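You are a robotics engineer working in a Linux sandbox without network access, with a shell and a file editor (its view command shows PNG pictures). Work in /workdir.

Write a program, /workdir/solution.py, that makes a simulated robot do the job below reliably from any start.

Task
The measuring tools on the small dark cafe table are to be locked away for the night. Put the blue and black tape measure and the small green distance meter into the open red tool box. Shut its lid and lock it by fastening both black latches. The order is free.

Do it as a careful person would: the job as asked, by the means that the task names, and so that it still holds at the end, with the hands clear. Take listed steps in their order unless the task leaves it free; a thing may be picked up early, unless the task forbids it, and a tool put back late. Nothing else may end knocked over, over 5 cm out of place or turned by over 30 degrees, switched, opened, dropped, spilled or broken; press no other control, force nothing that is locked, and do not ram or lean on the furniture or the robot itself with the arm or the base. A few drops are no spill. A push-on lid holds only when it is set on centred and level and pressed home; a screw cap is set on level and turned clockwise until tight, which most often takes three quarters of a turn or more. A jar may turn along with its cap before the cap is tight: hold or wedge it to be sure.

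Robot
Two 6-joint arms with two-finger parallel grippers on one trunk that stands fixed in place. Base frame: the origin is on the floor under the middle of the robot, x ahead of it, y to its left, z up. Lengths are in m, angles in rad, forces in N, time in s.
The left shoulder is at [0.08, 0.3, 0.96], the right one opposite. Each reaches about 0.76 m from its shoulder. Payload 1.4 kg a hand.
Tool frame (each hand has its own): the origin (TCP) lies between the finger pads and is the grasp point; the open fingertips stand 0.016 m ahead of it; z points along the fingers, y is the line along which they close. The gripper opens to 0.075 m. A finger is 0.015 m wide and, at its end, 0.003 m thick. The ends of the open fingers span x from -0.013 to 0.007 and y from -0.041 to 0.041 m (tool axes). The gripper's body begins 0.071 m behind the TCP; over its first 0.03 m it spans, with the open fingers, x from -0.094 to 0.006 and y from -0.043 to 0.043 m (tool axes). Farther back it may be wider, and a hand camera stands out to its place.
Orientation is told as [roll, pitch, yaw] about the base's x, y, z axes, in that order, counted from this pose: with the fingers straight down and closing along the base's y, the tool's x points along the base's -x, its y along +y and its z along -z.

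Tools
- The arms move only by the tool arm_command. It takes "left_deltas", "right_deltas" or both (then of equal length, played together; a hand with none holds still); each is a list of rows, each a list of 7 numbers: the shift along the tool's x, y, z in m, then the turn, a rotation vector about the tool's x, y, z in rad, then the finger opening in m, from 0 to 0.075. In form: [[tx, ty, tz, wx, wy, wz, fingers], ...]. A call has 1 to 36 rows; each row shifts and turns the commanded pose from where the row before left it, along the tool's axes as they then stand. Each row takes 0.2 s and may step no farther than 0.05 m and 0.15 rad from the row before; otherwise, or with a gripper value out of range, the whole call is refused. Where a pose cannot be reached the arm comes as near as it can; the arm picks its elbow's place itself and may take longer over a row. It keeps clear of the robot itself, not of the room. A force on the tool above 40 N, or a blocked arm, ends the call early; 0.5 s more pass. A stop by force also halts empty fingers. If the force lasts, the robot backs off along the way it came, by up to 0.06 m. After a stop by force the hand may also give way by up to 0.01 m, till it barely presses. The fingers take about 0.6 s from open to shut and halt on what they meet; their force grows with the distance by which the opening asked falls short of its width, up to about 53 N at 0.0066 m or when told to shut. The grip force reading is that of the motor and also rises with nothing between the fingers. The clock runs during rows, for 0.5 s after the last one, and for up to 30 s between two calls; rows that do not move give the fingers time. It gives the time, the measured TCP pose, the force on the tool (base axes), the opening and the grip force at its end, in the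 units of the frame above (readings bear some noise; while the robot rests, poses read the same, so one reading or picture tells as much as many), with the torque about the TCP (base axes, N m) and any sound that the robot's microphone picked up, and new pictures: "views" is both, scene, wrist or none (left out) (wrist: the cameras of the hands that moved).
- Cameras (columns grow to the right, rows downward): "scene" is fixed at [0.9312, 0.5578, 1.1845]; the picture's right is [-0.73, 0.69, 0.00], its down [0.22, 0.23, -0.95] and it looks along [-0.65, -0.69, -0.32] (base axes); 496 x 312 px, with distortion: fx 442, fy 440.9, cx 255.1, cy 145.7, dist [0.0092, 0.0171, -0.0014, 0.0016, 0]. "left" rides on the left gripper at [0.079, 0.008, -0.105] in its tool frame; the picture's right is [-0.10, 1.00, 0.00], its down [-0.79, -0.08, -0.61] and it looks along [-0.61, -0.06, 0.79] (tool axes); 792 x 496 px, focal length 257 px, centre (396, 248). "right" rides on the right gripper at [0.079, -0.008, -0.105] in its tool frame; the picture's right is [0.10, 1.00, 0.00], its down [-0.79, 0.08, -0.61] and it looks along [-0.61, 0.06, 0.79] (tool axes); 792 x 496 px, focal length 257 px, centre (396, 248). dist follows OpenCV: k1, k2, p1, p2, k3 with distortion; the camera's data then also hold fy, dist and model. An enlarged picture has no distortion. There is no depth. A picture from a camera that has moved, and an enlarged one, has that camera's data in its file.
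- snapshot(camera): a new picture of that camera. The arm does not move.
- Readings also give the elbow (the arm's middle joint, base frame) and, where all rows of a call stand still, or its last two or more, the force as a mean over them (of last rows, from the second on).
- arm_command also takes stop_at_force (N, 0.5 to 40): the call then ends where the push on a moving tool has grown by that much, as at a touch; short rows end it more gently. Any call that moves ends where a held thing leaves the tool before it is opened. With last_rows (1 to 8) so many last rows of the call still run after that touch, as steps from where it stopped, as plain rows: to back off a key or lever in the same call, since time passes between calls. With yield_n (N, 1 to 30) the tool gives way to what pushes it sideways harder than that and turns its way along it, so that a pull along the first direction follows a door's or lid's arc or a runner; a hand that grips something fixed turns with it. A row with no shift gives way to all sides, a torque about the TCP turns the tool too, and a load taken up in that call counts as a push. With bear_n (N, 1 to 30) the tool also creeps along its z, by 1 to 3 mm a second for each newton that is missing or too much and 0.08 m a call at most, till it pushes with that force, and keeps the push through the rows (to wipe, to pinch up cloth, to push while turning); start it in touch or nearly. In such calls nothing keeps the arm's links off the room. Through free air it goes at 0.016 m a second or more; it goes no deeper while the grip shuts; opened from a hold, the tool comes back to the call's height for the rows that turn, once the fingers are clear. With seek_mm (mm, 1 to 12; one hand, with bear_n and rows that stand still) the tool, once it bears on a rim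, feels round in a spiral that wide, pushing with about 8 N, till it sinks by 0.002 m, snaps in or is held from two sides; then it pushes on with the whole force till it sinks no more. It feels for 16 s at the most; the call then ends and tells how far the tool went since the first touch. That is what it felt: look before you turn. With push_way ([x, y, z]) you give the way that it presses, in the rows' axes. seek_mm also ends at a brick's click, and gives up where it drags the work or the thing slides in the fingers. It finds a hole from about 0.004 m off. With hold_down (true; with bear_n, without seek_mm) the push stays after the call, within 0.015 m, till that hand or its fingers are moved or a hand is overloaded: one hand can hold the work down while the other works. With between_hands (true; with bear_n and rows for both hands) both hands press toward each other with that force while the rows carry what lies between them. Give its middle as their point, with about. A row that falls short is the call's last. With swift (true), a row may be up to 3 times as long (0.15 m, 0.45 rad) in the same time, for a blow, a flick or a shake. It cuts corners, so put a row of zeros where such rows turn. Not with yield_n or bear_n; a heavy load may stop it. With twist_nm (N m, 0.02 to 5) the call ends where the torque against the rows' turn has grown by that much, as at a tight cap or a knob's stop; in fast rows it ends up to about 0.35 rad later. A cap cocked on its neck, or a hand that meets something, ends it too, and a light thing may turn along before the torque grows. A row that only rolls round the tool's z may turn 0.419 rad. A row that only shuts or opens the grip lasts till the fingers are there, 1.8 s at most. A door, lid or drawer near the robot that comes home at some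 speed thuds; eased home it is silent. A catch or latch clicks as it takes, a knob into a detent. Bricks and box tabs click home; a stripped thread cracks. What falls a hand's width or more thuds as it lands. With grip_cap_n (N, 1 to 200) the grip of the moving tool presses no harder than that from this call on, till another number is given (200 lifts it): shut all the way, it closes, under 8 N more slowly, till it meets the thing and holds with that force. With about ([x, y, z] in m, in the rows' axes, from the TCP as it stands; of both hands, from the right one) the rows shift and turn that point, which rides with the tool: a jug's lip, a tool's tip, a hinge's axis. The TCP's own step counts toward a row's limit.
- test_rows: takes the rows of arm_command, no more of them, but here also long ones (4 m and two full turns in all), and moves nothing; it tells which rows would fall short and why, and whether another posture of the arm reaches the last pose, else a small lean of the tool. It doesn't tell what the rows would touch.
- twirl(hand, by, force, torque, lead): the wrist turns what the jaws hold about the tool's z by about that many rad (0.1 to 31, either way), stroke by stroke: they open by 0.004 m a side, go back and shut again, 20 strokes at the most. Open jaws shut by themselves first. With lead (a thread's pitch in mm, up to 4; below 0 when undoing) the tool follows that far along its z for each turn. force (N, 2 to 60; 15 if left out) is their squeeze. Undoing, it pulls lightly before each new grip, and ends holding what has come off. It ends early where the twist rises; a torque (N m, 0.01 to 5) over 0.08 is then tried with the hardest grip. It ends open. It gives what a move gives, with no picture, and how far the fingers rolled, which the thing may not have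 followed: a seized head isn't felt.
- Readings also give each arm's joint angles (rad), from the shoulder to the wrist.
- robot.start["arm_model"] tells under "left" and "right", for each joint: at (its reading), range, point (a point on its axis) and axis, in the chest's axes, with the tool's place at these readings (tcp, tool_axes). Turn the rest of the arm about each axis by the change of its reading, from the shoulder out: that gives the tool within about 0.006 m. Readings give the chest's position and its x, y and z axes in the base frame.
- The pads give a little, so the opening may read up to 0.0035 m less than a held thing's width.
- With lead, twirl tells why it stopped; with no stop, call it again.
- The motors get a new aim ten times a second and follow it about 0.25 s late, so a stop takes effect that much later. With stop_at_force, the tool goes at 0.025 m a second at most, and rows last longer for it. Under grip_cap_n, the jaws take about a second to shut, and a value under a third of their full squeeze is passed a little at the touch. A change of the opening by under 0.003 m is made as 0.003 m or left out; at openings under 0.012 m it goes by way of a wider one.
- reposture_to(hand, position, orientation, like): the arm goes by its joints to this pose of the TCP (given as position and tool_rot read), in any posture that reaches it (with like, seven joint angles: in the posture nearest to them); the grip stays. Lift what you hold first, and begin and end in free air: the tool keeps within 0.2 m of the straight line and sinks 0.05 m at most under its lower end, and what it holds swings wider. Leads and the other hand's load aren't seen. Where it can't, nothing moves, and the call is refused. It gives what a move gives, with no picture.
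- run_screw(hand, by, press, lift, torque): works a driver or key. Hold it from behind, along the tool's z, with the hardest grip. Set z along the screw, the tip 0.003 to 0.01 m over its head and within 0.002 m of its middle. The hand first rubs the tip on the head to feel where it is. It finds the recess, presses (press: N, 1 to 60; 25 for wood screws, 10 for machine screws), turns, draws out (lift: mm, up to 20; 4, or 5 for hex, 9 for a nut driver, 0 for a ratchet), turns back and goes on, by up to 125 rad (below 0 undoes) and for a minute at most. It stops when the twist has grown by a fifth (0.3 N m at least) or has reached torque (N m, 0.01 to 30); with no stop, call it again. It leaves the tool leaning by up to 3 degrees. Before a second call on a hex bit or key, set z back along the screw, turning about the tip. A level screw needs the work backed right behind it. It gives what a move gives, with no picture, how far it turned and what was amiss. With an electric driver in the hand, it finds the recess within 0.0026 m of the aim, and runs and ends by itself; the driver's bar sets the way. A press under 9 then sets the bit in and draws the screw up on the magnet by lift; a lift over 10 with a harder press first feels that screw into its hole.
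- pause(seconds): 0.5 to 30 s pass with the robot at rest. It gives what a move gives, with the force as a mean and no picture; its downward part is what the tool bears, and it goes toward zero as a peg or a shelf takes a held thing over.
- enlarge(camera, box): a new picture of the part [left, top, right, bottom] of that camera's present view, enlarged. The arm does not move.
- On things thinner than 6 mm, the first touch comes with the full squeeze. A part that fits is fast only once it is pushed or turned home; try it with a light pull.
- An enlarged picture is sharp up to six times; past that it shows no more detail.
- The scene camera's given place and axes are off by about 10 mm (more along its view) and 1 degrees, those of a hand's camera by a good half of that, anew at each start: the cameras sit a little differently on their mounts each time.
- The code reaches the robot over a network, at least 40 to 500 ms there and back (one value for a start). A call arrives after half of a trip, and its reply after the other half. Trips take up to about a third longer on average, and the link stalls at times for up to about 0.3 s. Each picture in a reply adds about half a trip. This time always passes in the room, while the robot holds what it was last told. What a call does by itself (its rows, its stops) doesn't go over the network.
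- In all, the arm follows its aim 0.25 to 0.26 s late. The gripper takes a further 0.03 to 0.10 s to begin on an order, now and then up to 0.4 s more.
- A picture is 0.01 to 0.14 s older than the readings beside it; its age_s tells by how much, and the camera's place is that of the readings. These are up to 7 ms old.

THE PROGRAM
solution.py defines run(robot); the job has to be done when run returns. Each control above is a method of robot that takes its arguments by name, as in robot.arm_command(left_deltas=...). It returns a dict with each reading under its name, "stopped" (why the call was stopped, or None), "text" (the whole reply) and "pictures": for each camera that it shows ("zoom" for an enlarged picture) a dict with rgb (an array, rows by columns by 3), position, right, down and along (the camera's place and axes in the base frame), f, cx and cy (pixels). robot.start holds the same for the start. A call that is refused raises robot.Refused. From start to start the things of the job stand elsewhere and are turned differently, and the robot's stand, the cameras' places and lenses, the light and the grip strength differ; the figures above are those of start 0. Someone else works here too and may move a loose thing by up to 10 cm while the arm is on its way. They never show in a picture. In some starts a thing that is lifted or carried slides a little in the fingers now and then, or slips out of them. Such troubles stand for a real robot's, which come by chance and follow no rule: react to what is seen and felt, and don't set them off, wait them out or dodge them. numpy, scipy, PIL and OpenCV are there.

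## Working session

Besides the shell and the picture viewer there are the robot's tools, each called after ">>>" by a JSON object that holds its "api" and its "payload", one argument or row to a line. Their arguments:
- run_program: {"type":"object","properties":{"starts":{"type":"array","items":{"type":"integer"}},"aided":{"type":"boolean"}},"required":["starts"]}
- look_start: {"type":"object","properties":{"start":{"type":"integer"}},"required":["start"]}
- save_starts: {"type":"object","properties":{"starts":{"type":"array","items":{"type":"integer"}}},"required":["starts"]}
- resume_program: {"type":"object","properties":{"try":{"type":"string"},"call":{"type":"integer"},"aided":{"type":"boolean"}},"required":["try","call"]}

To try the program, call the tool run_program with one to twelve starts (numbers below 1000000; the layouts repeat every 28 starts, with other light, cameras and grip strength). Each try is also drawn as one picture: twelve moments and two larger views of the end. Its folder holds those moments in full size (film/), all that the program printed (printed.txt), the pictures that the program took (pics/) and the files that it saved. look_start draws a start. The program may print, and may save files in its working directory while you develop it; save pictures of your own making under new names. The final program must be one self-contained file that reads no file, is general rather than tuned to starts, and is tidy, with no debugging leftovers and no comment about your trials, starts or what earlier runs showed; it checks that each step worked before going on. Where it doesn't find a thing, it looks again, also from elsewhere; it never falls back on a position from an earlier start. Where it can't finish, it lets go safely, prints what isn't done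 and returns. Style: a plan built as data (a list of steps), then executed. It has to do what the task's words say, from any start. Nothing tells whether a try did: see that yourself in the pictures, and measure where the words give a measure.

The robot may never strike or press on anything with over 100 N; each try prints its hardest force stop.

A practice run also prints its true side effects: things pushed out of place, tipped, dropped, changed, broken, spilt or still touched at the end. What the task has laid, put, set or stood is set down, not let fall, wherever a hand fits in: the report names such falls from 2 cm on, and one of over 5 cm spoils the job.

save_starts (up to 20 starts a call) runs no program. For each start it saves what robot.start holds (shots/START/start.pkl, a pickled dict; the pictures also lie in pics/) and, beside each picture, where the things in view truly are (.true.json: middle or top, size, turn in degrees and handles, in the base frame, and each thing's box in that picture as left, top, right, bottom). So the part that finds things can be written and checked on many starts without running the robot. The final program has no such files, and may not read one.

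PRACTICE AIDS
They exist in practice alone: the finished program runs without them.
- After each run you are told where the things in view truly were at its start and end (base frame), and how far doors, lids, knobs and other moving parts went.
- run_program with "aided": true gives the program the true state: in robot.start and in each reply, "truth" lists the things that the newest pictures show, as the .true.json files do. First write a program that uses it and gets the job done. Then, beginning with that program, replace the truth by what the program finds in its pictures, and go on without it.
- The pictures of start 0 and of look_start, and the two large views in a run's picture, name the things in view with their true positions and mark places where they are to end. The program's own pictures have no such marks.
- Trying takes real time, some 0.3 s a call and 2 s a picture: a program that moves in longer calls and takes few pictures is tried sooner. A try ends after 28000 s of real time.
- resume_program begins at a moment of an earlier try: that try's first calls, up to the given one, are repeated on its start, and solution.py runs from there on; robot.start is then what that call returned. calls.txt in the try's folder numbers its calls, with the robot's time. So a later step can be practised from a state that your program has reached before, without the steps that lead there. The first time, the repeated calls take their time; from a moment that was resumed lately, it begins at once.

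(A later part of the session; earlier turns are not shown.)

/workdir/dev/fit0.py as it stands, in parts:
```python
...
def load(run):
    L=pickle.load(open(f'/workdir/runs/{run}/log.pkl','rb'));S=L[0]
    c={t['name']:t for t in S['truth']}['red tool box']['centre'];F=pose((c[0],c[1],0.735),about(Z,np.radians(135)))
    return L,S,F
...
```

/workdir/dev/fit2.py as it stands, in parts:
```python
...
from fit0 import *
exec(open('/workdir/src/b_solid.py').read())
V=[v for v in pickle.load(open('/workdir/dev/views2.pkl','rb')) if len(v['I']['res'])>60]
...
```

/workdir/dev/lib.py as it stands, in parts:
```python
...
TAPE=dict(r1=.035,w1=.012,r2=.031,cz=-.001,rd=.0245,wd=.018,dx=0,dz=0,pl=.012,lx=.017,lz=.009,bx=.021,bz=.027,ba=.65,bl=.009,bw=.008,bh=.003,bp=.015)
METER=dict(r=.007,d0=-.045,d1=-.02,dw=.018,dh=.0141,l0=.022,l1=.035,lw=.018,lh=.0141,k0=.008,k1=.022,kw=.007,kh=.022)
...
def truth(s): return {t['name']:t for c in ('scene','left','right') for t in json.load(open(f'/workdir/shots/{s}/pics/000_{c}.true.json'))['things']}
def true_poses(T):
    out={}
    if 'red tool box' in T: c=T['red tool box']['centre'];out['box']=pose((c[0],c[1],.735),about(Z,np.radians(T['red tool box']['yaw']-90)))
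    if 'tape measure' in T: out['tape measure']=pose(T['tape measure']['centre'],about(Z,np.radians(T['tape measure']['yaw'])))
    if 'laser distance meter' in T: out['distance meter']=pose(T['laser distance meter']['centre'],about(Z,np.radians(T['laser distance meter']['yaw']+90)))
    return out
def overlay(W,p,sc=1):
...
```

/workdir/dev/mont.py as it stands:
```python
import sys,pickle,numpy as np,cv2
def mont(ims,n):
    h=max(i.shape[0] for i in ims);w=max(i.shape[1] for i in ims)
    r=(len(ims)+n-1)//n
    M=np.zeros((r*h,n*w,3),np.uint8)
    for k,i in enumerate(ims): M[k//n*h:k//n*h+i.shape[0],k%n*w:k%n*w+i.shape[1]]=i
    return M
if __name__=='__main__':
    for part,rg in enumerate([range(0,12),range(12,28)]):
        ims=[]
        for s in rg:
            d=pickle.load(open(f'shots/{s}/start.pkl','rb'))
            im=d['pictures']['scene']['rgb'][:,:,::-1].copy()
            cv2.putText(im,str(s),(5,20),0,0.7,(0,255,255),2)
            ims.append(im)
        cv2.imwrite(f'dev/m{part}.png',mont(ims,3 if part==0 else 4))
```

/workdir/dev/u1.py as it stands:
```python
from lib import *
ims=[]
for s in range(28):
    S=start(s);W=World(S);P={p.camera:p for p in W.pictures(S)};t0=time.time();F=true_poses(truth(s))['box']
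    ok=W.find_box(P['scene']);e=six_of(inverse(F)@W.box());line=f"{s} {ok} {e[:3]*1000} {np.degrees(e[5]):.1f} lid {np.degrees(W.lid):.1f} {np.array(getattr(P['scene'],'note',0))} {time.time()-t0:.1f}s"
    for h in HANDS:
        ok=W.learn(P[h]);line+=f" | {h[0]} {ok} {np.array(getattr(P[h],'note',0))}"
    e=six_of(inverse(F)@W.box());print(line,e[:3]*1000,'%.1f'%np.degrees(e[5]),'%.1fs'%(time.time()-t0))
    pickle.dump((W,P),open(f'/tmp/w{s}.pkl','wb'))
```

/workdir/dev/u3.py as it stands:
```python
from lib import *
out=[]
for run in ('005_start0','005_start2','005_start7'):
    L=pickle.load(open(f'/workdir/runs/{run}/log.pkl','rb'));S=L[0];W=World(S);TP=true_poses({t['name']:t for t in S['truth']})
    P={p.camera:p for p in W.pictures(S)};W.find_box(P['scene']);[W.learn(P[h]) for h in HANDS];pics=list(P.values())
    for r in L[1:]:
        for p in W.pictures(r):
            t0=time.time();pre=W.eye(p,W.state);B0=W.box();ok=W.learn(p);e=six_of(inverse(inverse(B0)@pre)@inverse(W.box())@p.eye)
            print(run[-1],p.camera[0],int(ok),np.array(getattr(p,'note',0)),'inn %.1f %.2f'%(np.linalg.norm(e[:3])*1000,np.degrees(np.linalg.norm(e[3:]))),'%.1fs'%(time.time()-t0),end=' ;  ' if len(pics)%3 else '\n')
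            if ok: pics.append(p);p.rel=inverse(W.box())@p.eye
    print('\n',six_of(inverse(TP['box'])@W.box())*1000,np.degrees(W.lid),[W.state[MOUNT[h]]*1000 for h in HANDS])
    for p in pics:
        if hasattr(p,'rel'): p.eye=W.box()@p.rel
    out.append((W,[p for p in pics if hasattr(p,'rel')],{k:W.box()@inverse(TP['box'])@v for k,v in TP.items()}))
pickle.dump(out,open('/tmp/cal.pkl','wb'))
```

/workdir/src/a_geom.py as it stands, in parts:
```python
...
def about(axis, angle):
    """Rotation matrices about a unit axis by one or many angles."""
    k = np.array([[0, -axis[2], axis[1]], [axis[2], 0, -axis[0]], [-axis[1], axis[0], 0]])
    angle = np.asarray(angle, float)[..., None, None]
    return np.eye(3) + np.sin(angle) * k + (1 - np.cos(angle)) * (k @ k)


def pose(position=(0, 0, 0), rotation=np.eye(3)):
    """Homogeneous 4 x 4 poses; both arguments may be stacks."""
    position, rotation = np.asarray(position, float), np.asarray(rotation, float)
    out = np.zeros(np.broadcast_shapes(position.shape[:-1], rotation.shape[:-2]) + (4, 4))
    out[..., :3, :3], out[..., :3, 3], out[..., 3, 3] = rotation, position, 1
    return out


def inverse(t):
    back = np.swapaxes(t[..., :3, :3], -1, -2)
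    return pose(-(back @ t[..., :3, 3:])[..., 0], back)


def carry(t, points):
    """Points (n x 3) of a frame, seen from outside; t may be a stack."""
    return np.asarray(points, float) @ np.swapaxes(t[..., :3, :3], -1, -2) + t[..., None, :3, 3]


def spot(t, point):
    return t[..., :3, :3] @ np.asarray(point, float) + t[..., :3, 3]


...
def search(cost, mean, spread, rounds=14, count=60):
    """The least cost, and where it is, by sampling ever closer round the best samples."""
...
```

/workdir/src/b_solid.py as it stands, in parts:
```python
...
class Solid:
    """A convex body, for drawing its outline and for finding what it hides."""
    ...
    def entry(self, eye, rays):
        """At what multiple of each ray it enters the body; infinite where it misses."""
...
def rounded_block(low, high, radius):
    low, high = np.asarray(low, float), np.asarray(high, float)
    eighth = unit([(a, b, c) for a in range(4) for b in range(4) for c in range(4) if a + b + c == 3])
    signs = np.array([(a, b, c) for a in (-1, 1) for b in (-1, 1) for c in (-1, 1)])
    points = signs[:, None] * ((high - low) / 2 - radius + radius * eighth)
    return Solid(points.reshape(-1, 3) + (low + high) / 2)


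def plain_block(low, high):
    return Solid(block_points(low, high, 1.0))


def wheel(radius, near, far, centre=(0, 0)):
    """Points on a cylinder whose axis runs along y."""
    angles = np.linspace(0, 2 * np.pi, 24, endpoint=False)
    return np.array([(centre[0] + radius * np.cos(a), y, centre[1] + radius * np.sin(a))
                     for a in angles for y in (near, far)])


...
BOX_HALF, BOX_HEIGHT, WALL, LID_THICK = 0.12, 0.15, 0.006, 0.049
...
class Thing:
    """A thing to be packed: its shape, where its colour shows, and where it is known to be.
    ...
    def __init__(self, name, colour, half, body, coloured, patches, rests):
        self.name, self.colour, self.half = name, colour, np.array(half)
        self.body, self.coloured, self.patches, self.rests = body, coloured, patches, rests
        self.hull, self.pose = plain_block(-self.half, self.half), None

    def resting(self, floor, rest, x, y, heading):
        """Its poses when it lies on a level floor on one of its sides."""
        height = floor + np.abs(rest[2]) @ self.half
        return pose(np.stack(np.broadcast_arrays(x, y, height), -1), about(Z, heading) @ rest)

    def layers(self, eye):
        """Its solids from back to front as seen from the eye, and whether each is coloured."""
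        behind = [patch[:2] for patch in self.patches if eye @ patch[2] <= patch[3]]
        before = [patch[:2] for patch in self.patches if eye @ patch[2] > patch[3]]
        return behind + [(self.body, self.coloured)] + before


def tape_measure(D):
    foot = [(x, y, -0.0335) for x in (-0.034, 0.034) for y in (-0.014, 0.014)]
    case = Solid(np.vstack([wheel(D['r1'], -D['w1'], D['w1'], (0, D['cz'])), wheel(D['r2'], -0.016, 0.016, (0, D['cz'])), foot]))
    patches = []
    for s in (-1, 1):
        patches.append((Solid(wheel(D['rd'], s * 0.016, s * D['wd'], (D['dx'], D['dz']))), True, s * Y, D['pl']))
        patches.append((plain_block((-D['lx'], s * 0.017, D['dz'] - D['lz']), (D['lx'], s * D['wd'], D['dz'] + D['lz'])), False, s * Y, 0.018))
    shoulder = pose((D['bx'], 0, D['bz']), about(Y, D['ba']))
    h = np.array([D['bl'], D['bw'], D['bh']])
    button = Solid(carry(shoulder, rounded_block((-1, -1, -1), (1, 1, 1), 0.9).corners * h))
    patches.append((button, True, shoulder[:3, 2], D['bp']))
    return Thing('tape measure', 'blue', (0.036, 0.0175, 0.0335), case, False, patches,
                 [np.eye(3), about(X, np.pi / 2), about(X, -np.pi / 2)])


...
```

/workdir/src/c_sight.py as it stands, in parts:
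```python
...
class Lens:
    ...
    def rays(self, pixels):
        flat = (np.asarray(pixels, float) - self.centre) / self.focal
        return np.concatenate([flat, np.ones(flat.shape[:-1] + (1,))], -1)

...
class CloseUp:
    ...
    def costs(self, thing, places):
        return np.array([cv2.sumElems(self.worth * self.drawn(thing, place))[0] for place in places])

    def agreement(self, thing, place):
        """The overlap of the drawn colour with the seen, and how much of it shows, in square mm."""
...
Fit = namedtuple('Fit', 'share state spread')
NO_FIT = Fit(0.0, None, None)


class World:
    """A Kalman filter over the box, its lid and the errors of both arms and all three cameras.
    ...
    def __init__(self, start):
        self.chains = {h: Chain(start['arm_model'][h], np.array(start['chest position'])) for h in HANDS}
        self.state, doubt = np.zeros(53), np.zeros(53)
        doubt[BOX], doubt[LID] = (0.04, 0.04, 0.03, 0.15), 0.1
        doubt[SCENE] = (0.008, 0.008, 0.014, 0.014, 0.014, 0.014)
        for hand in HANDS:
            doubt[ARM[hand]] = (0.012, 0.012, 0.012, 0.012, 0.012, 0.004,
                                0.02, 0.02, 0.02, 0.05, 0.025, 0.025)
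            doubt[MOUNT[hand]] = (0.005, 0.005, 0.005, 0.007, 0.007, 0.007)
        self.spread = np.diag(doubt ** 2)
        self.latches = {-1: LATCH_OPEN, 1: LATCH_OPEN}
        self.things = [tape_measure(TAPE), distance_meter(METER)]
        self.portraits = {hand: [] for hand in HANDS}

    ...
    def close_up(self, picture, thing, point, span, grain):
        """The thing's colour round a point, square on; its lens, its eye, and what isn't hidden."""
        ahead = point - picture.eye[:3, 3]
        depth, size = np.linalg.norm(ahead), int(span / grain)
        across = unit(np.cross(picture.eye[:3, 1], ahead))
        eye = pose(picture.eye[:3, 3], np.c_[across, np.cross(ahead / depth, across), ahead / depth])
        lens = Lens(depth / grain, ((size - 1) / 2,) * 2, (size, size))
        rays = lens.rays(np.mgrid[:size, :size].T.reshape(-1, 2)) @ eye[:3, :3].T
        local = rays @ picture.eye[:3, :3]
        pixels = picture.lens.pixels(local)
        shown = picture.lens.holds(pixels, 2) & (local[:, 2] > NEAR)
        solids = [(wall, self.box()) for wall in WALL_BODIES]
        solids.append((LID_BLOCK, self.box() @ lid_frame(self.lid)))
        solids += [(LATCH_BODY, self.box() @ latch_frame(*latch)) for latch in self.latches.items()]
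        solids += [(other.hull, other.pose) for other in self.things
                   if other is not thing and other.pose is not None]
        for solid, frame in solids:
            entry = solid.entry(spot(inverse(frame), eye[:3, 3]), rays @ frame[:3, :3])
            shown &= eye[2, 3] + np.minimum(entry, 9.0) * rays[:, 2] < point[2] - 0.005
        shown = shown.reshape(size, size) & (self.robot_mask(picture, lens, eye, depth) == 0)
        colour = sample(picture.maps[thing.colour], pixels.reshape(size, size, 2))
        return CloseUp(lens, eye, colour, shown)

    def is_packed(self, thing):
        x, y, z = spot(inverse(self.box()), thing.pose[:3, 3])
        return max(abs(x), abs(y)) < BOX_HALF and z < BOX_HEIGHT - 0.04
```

View /workdir/dev/m.png

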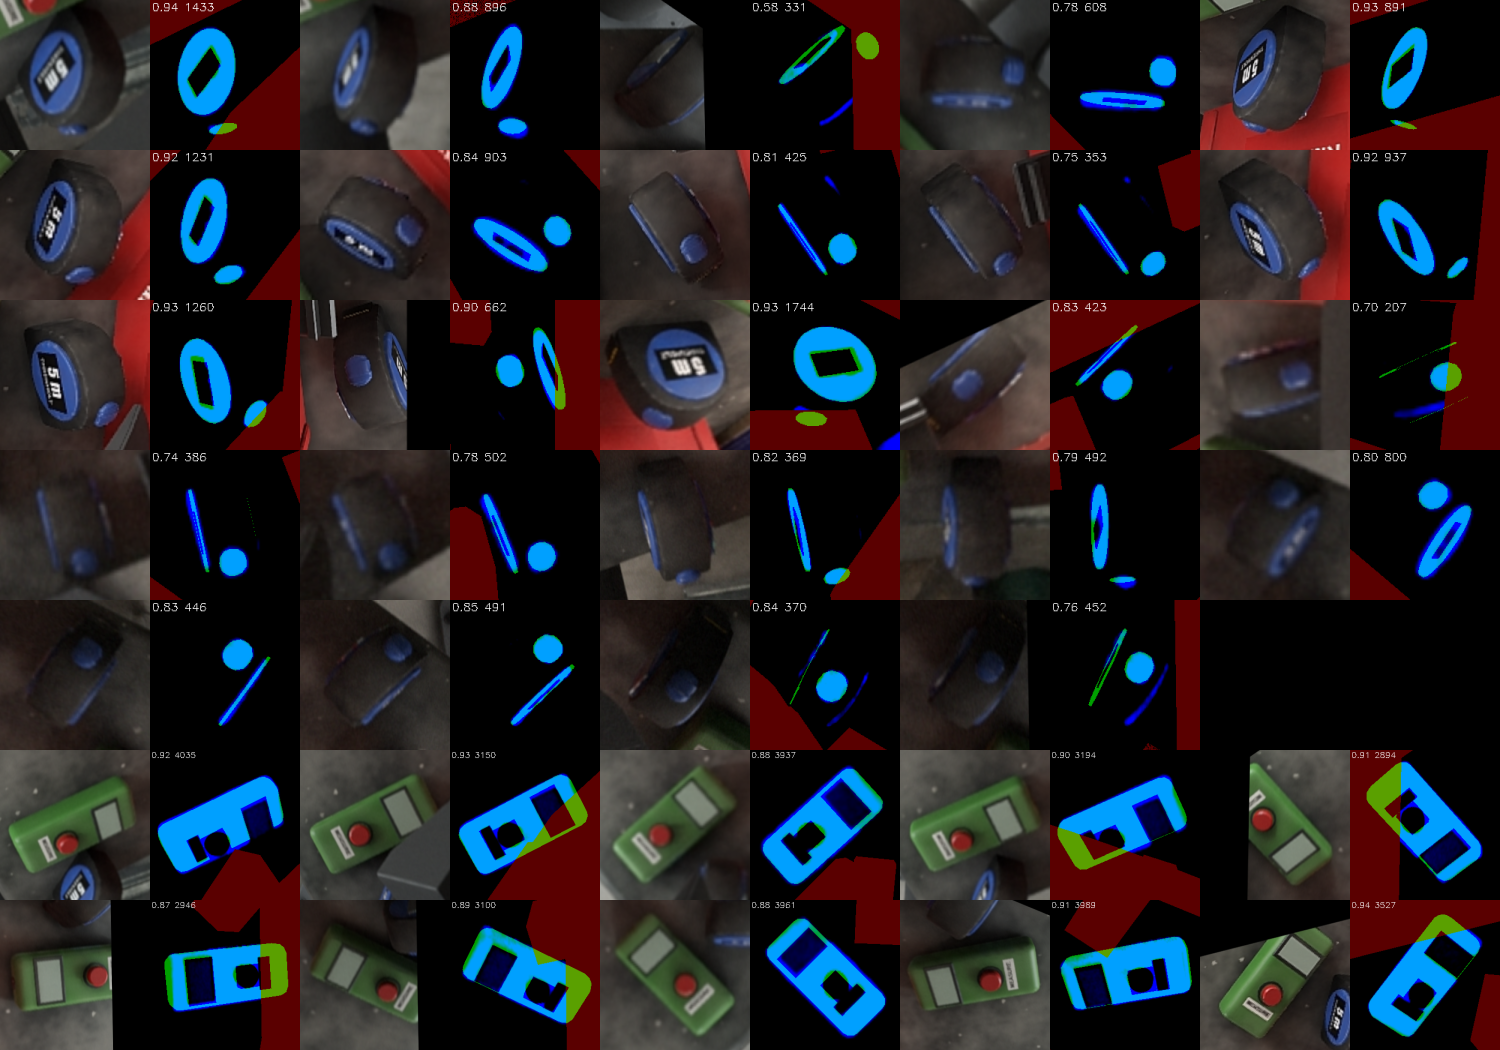

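```bash
cd /workdir; python3 - <<'E'
s=open('src/b_solid.py').read()
s=s[:s.index('def tape_measure(D):')]+'''def tape_measure():
    """A dark case that stands on edge, with a labelled blue disc on each side and a blue button."""
    foot = [(x, y, -0.0335) for x in (-0.034, 0.034) for y in (-0.014, 0.014)]
    case = Solid(np.vstack([wheel(0.034, -0.013, 0.013), wheel(0.032, -0.016, 0.016), foot]))
    patches = []
    for s in (-1, 1):
        patches.append((Solid(wheel(0.0275, s * 0.016, s * 0.0175)), True, s * Y, 0.012))
        label = plain_block((-0.014, s * 0.017, -0.008), (0.014, s * 0.0175, 0.008))
        patches.append((label, False, s * Y, 0.04))
    shoulder = pose((0.022, 0, 0.028), about(Y, 0.45) @ about(X, np.pi / 2))
    patches.append((Solid(carry(shoulder, wheel(0.009, -0.001, 0.001))), True, shoulder[:3, 1], 0.015))
    return Thing('tape measure', 'blue', (0.036, 0.0175, 0.0335), case, False, patches,
                 [np.eye(3), about(X, np.pi / 2), about(X, -np.pi / 2)])


def distance_meter():
    """A green block with a display, a label and a key on its top."""
    half = np.array([0.0575, 0.025, 0.014])
    patches = [(plain_block((x0, -width, 0.0139), (x1, width, top)), False, Z, 0.014)
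               for x0, x1, width, top in ((-0.0425, -0.018, 0.02, 0.0141), (0.0255, 0.0365, 0.015, 0.0141),
                                          (0.004, 0.025, 0.0095, 0.023))]
    return Thing('distance meter', 'green', half, rounded_block(-half, half, 0.008), True, patches,
                 [np.eye(3), about(X, np.pi), about(X, np.pi / 2), about(X, -np.pi / 2)])
'''
s=s.replace('''def wheel(radius, near, far, centre=(0, 0)):''','''def wheel(radius, near, far):''').replace('''    return np.array([(centre[0] + radius * np.cos(a), y, centre[1] + radius * np.sin(a))
                     for a in angles for y in (near, far)])''','''    return np.array([(radius * np.cos(a), y, radius * np.sin(a)) for a in angles for y in (near, far)])''')
s=s.replace('''        behind = [patch[:2] for patch in self.patches if eye @ patch[2] <= patch[3]]
''','''        behind = [patch[:2] for patch in self.patches if eye @ patch[2] <= patch[3] and patch[1]]
''')
open('src/b_solid.py','w').write(s)
s=open('src/c_sight.py').read()
s=s.replace("tape_measure(TAPE), distance_meter(METER)","tape_measure(), distance_meter()")
s=s.replace('''            entry = solid.entry(spot(inverse(frame), eye[:3, 3]), rays @ frame[:3, :3])
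            shown &= eye[2, 3] + np.minimum(entry, 9.0) * rays[:, 2] < point[2] - 0.005
''','''            shown &= solid.entry(spot(inverse(frame), eye[:3, 3]), rays @ frame[:3, :3]) > depth
''')
s=s.replace('''    def is_packed(self, thing):''','''    def confirm(self, thing, picture):
        """Refine a thing's pose near where it was: True if it is there, False if not, None if hidden."""
        view = self.close_up(picture, thing, thing.pose[:3, 3], 2 * thing.half[0] + 0.06, 0.0007)
        if view.agreement(thing, thing.pose)[1] < thing.least_area / 3:
            return None

        def places(x):
            return pose(thing.pose[:3, 3] + x * (1, 1, 0), about(Z, x[:, 2]) @ thing.pose[:3, :3])

        usual = np.array([0.005, 0.005, 0.08])
        best = search(lambda x: view.costs(thing, places(x)) + 6 * ((x / usual) ** 2).sum(1),
                      np.zeros(3), 1.3 * usual, 12, 36)[1]
        place = places(best[None])[0]
        overlap, area = view.agreement(thing, place)
        picture.note = (overlap, area)
        if overlap < (0.7 if area > 2 * thing.least_area else 0.5) or area < thing.least_area / 3:
            return False
        thing.pose = place
        return True

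    def colour_spots(self, thing, picture):
        """Places on the table or in the box where the picture shows the thing's colour."""
        patches = cv2.morphologyEx((picture.maps[thing.colour] > 0.5).astype(np.uint8),
                                   cv2.MORPH_CLOSE, np.ones((5, 5), np.uint8))
        _, _, sizes, middles = cv2.connectedComponentsWithStats(patches)
        eye, box, spots = picture.eye, self.box(), []
        for k in 1 + np.argsort(-sizes[1:, 4]):
            ray = eye[:3, :3] @ picture.lens.rays(middles[k])
            depth = (box[2, 3] + thing.half[2] - eye[2, 3]) / min(ray[2], -1e-6)
            point = eye[:3, 3] + depth * ray
            x, y, _ = spot(inverse(box), point)
            area = sizes[k, 4] * (1000 * depth / picture.lens.focal) ** 2
            if (TABLE_X[0] < x < TABLE_X[1] + 0.05 and TABLE_Y[0] < y < TABLE_Y[1] + 0.05 and area > 60
                    and all(np.linalg.norm(point - other) > 0.03 for other in spots)):
                spots.append(point)
        return spots[:4]

    def discover(self, thing, picture):
        """Search a picture for a thing, in any way that it may lie."""
        found = []
        for point in self.colour_spots(thing, picture):
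            view = self.close_up(picture, thing, point, 2 * thing.half[0] + 0.09, 0.0012)
            inside = np.abs(spot(inverse(self.box()), point)[:2]).max() < BOX_HALF
            for rest in thing.rests:
                def cost(x):
                    return view.costs(thing, thing.resting(self.state[2] + WALL * inside, rest, *x.T))

                tries = [search(cost, np.r_[point[:2], heading], (0.012, 0.012, 0.4), 7, 30)
                         for heading in np.arange(6) * np.pi / 3]
                worth, best = search(cost, min(tries, key=lambda t: t[0])[1], (0.003, 0.003, 0.1), 8, 30)
                place = thing.resting(self.state[2] + WALL * inside, rest, *best)
                overlap, area = view.agreement(thing, place)
                picture.note = (overlap, area)
                if overlap > 0.7 and area > thing.least_area:
                    found.append((worth * (1.15 if rest is thing.rests[0] else 1), place))
                    if overlap > 0.85:
                        break
        if found:
            thing.pose = min(found, key=lambda f: f[0])[1]
        return bool(found)

    def is_packed(self, thing):''')
s=s.replace("NO_FIT = Fit(0.0, None, None)\n","NO_FIT = Fit(0.0, None, None)\n# The part of the table, in the box's frame, on which the things are looked for.\nTABLE_X, TABLE_Y = (-0.15, 0.38), (-0.27, 0.17)\n")
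open('src/c_sight.py','w').write(s)
s=open('src/b_solid.py').read()
s=s.replace("        self.hull, self.pose =","        self.least_area = 1200 if coloured else 330\n        self.hull, self.pose =")
open('src/b_solid.py','w').write(s)
s=open('dev/lib.py').read()
s='\n'.join(l for l in s.split('\n') if not l.startswith(('TAPE=','METER=')))
open('dev/lib.py','w').write(s)
E
cd dev; python3 u1.py >/dev/null; python3 u3.py >/dev/null; cat > u5.py <<'E'
from lib import *
def err(t,P):
    d=t.pose[:3,3]-P[:3,3];R=P[:3,:3].T@t.pose[:3,:3]
    return '%3.0f %4.0f%s'%(np.linalg.norm(d[:2])*1000,np.degrees(np.arctan2(R[1,0],R[0,0])),'' if R[2,2]>.9 else ' REST')
if sys.argv[1]=='a':
  for s in range(28):
    W,P=pickle.load(open(f'/tmp/w{s}.pkl','rb'));TP=true_poses(truth(s));TP={k:W.box()@inverse(TP['box'])@v for k,v in TP.items()};line=str(s);t0=time.time()
    for t in W.things[::-1]:
        for c in('scene','left','right'):
            p=P[c];p.eye=W.eye(p,W.state);p.note=(0,0);t.pose=None
            ok=W.discover(t,p)
            if ok or p.note[0]: line+=f" |{t.name[0]}{c[0]} "+(err(t,TP[t.name]) if ok else 'no')+' (%.2f %d)'%p.note
    print(line,'%.0fs'%(time.time()-t0))
else:
  for W,pics,TP in pickle.load(open('/tmp/cal.pkl','rb')):
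    for t in W.things:
        line=t.name[0]
        for p in pics:
            p.note=(0,0);t.pose=None;ok=W.discover(t,p)
            if ok or p.note[0]: line+=' |'+(err(t,TP[t.name]) if ok else 'no')+' %.2f'%p.note[0]
        print(line)
E
python3 u5.py a > /tmp/a.txt & python3 u5.py b; wait; cat /tmp/a.txt
```

```text
t |no 0.68 |  1   -1 0.57 |no 0.32 |  1   -3 0.88 |no 0.34 |no 0.74 |  1   -1 0.51 |no 0.12
d |  2 -179 0.92 |  2 -179 0.93 |  2 -179 0.88 |  2 -179 0.90 |  3 -179 0.90 |  3 -180 0.86 |  2 -180 0.87 |  2 -179 0.88 |  2  180 0.89
t |  1   -1 0.49 |  1   -2 0.91 |  1   -1 0.61 |  1    0 0.39 |  1   -2 0.00 |  0   -2 0.00 |  0   -1 0.66 |  1   -2 0.00 |  0   -1 0.88 |  1   -2 0.60 |  2    0 0.59 |  1   -3 0.46 |  0   -0 0.00 |  1    0 0.85 |no 0.64
d |  1  180 0.68 |  2 -180 0.72 |  1  180 0.89 |no 0.79 |  1  180 0.91 |  1 -180 0.94 |  1 -180 0.93 |  0 -180 0.93 |  1 -180 0.89 |  1  180 0.91 |  2 -179 0.85 |  3 -178 0.84 |no 0.01
t |  1   -1 0.39 |  1    1 0.75 |  2   -3 0.53 |  3   -4 0.38 |  1   -2 0.60 |  1   -2 0.41 |  1   -2 0.64 |  5   12 0.00
d |  2  178 0.91 |  2  179 0.69 |  2  179 0.67 |no 0.70 |  1  180 0.73 |  0  180 0.86 |no 0.83 |  2 -179 0.59 |  2  180 0.68 |  3  178 0.67 |  4  178 0.00
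0 |ds   5 -179 (0.92 4093) |dl   2 -179 (0.93 3785) |ts   3   -6 (0.91 669) |tl no (0.94 271) 1s
1 |ds   3  179 (0.51 2822) |dl   3  178 (0.88 3982) |ts no (0.09 1) |tl   5  174 (0.75 969) |tr no (0.88 40) 3s
2 |ds  10  178 (0.68 4188) |dl   4 -180 (0.95 4225) |dr   3 -179 (0.86 1594) |tl   4   -5 (0.92 1677) |tr no (0.90 151) 2s
3 |ds   3 -179 (0.91 3815) |dl   4  179 (0.98 1332) |dr   9    1 (0.74 3983) |ts   5    9 (0.60 1266) |tl   4   -1 (0.44 1387) 3s
4 |ds   6 -179 (0.86 3684) |dl   2 -180 (0.90 4060) |tl   1   -1 (0.93 1282) 1s
5 |ds   3  165 (0.85 3826) |dl no (0.96 823) |dr   3 -179 (0.67 861) |ts   5   -1 (0.90 1533) |tl  10    3 (0.91 1422) |tr no (0.56 412) 3s
6 |ds   4  177 (0.90 3498) |dl  10  179 (0.89 3151) |ts   3   -4 (0.58 774) |tl  12   -1 (0.88 862) |tr no (0.45 60) 1s
7 |ds   4  179 (0.94 4106) |dl   4 -180 (0.91 4134) |ts   1    1 (0.92 1929) |tl   2   -3 (0.64 615) 1s
8 |ds   4 -178 (0.64 3589) |dl  33 -180 (0.88 3638) |ts   6   -1 (0.00 0) |tl  36   -3 (0.91 1580) 1s
9 |ds   4 -178 (0.90 4049) |dl   7  180 (0.91 3901) |ts   1   -3 (0.61 998) |tl   4   -1 (0.56 270) 2s
10 |ds   5  178 (0.93 4110) |dl   3  179 (0.92 3764) |ts   3    9 (0.00 0) |tl no (0.90 193) |tr no (0.40 52) 2s
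11 |ds   4 -180 (0.91 4017) |dl   5  180 (0.93 3563) |ts   4    4 (0.50 866) |tl   3   -0 (0.53 1596) 1s
12 |ds   8  177 (0.89 3687) |dl   3  179 (0.94 3984) |dr no (0.92 521) |tl   1   -2 (0.00 0) |tr no (0.78 179) 3s
13 |ds   5 -180 (0.93 4050) |dl   7 -179 (0.93 4197) |ts   1    6 (0.62 163) |tl   4    1 (0.43 76) |tr   8  -21 (0.69 303) 3s
14 |ds   1  180 (0.92 4027) |dl   8  179 (0.93 4209) |ts  36  176 REST (0.73 521) |tl no (0.97 87) 2s
15 |ds   6 -177 (0.64 3328) |dl   1 -179 (0.93 4069) |dr no (0.81 74) |ts no (0.39 995) |tl no (0.92 109) 2s
16 |ds   5  174 (0.00 0) |dl   7  179 (0.93 4271) |ts   4   -3 (0.36 33) 2s
17 |ds   2 -179 (0.91 4067) |dl   0 -179 (0.64 4852) |ts   3   -6 (0.88 1408) |tl   1   -0 (0.00 0) 2s
18 |ds   4  180 (0.94 4027) |dl  51  178 (0.92 4040) |dr no (0.70 233) |ts   3    1 (0.53 1078) |tl  64    1 (0.59 383) |tr   6   -0 (0.57 816) 3s
19 |ds   6 -180 (0.87 2998) |dl   7 -180 (0.92 4168) |dr no (0.73 33) |ts no (0.28 1045) |tl   9   -3 (0.00 0) 2s
20 |ds   3 -178 (0.93 4028) |dl   2 -179 (0.92 4194) |ts   2    3 (0.69 1073) |tl   6    2 (0.79 1575) |tr  26  130 REST (0.71 331) 2s
21 |ds   4  180 (0.94 4078) |dl   1 -179 (0.90 3406) |ts   2   -2 (0.89 1215) |tl   3   -3 (0.69 321) 2s
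22 |ds no (0.52 3026) |dl   4  179 (0.92 4005) |ts no (0.19 977) 3s
23 |ds   2 -179 (0.75 4144) |dl   2 -179 (0.94 4111) |dr no (0.60 139) |ts  32  -88 REST (0.75 669) |tr   3   -1 (0.85 1124) 3s
24 |ds   4  179 (0.91 3119) |dl   8  180 (0.92 2252) |ts   1   -3 (0.60 1169) 1s
25 |ds   5  177 (0.89 3995) |dl   1  179 (0.88 3555) |dr no (0.92 328) |ts   6   -2 (0.46 212) |tl   6    0 (0.59 409) |tr   3  170 (0.74 301) 4s
26 |ds   4  178 (0.90 3990) |dl   4  179 (0.88 3913) |dr no (0.51 325) |ts   5    1 (0.56 1206) |tl   2   -0 (0.70 1524) |tr no (0.57 73) 3s
27 |ds   4  179 (0.91 4111) |dl   9 -179 (0.88 3353) |dr   2 -180 (0.64 3308) |tl  10    2 (0.00 0) 3s
```

```bash
cd /workdir/dev; cat > u2.py <<'E'
from lib import *
ims=[]
for a in sys.argv[1:]:
    W,P=pickle.load(open(f'/tmp/w{a[:-1]}.pkl','rb'));p=P[{'l':'left','r':'right','s':'scene'}[a[-1]]];print(getattr(p,'note',0));ims.append(overlay(W,p,.7))
cv2.imwrite('m.png',mont(ims,2))
E
python3 u2.py 8l 18l 2l 13l
```

```text
(37, np.float64(0.2702702702702703), np.float64(1.0370843568582644))
(31, np.float64(0.8064516129032258), np.float64(3.617583118825287))
(35, np.float64(0.6857142857142857), np.float64(0.794102540878476))
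(37, np.float64(0.7027027027027027), np.float64(1.0323330361950749))
```

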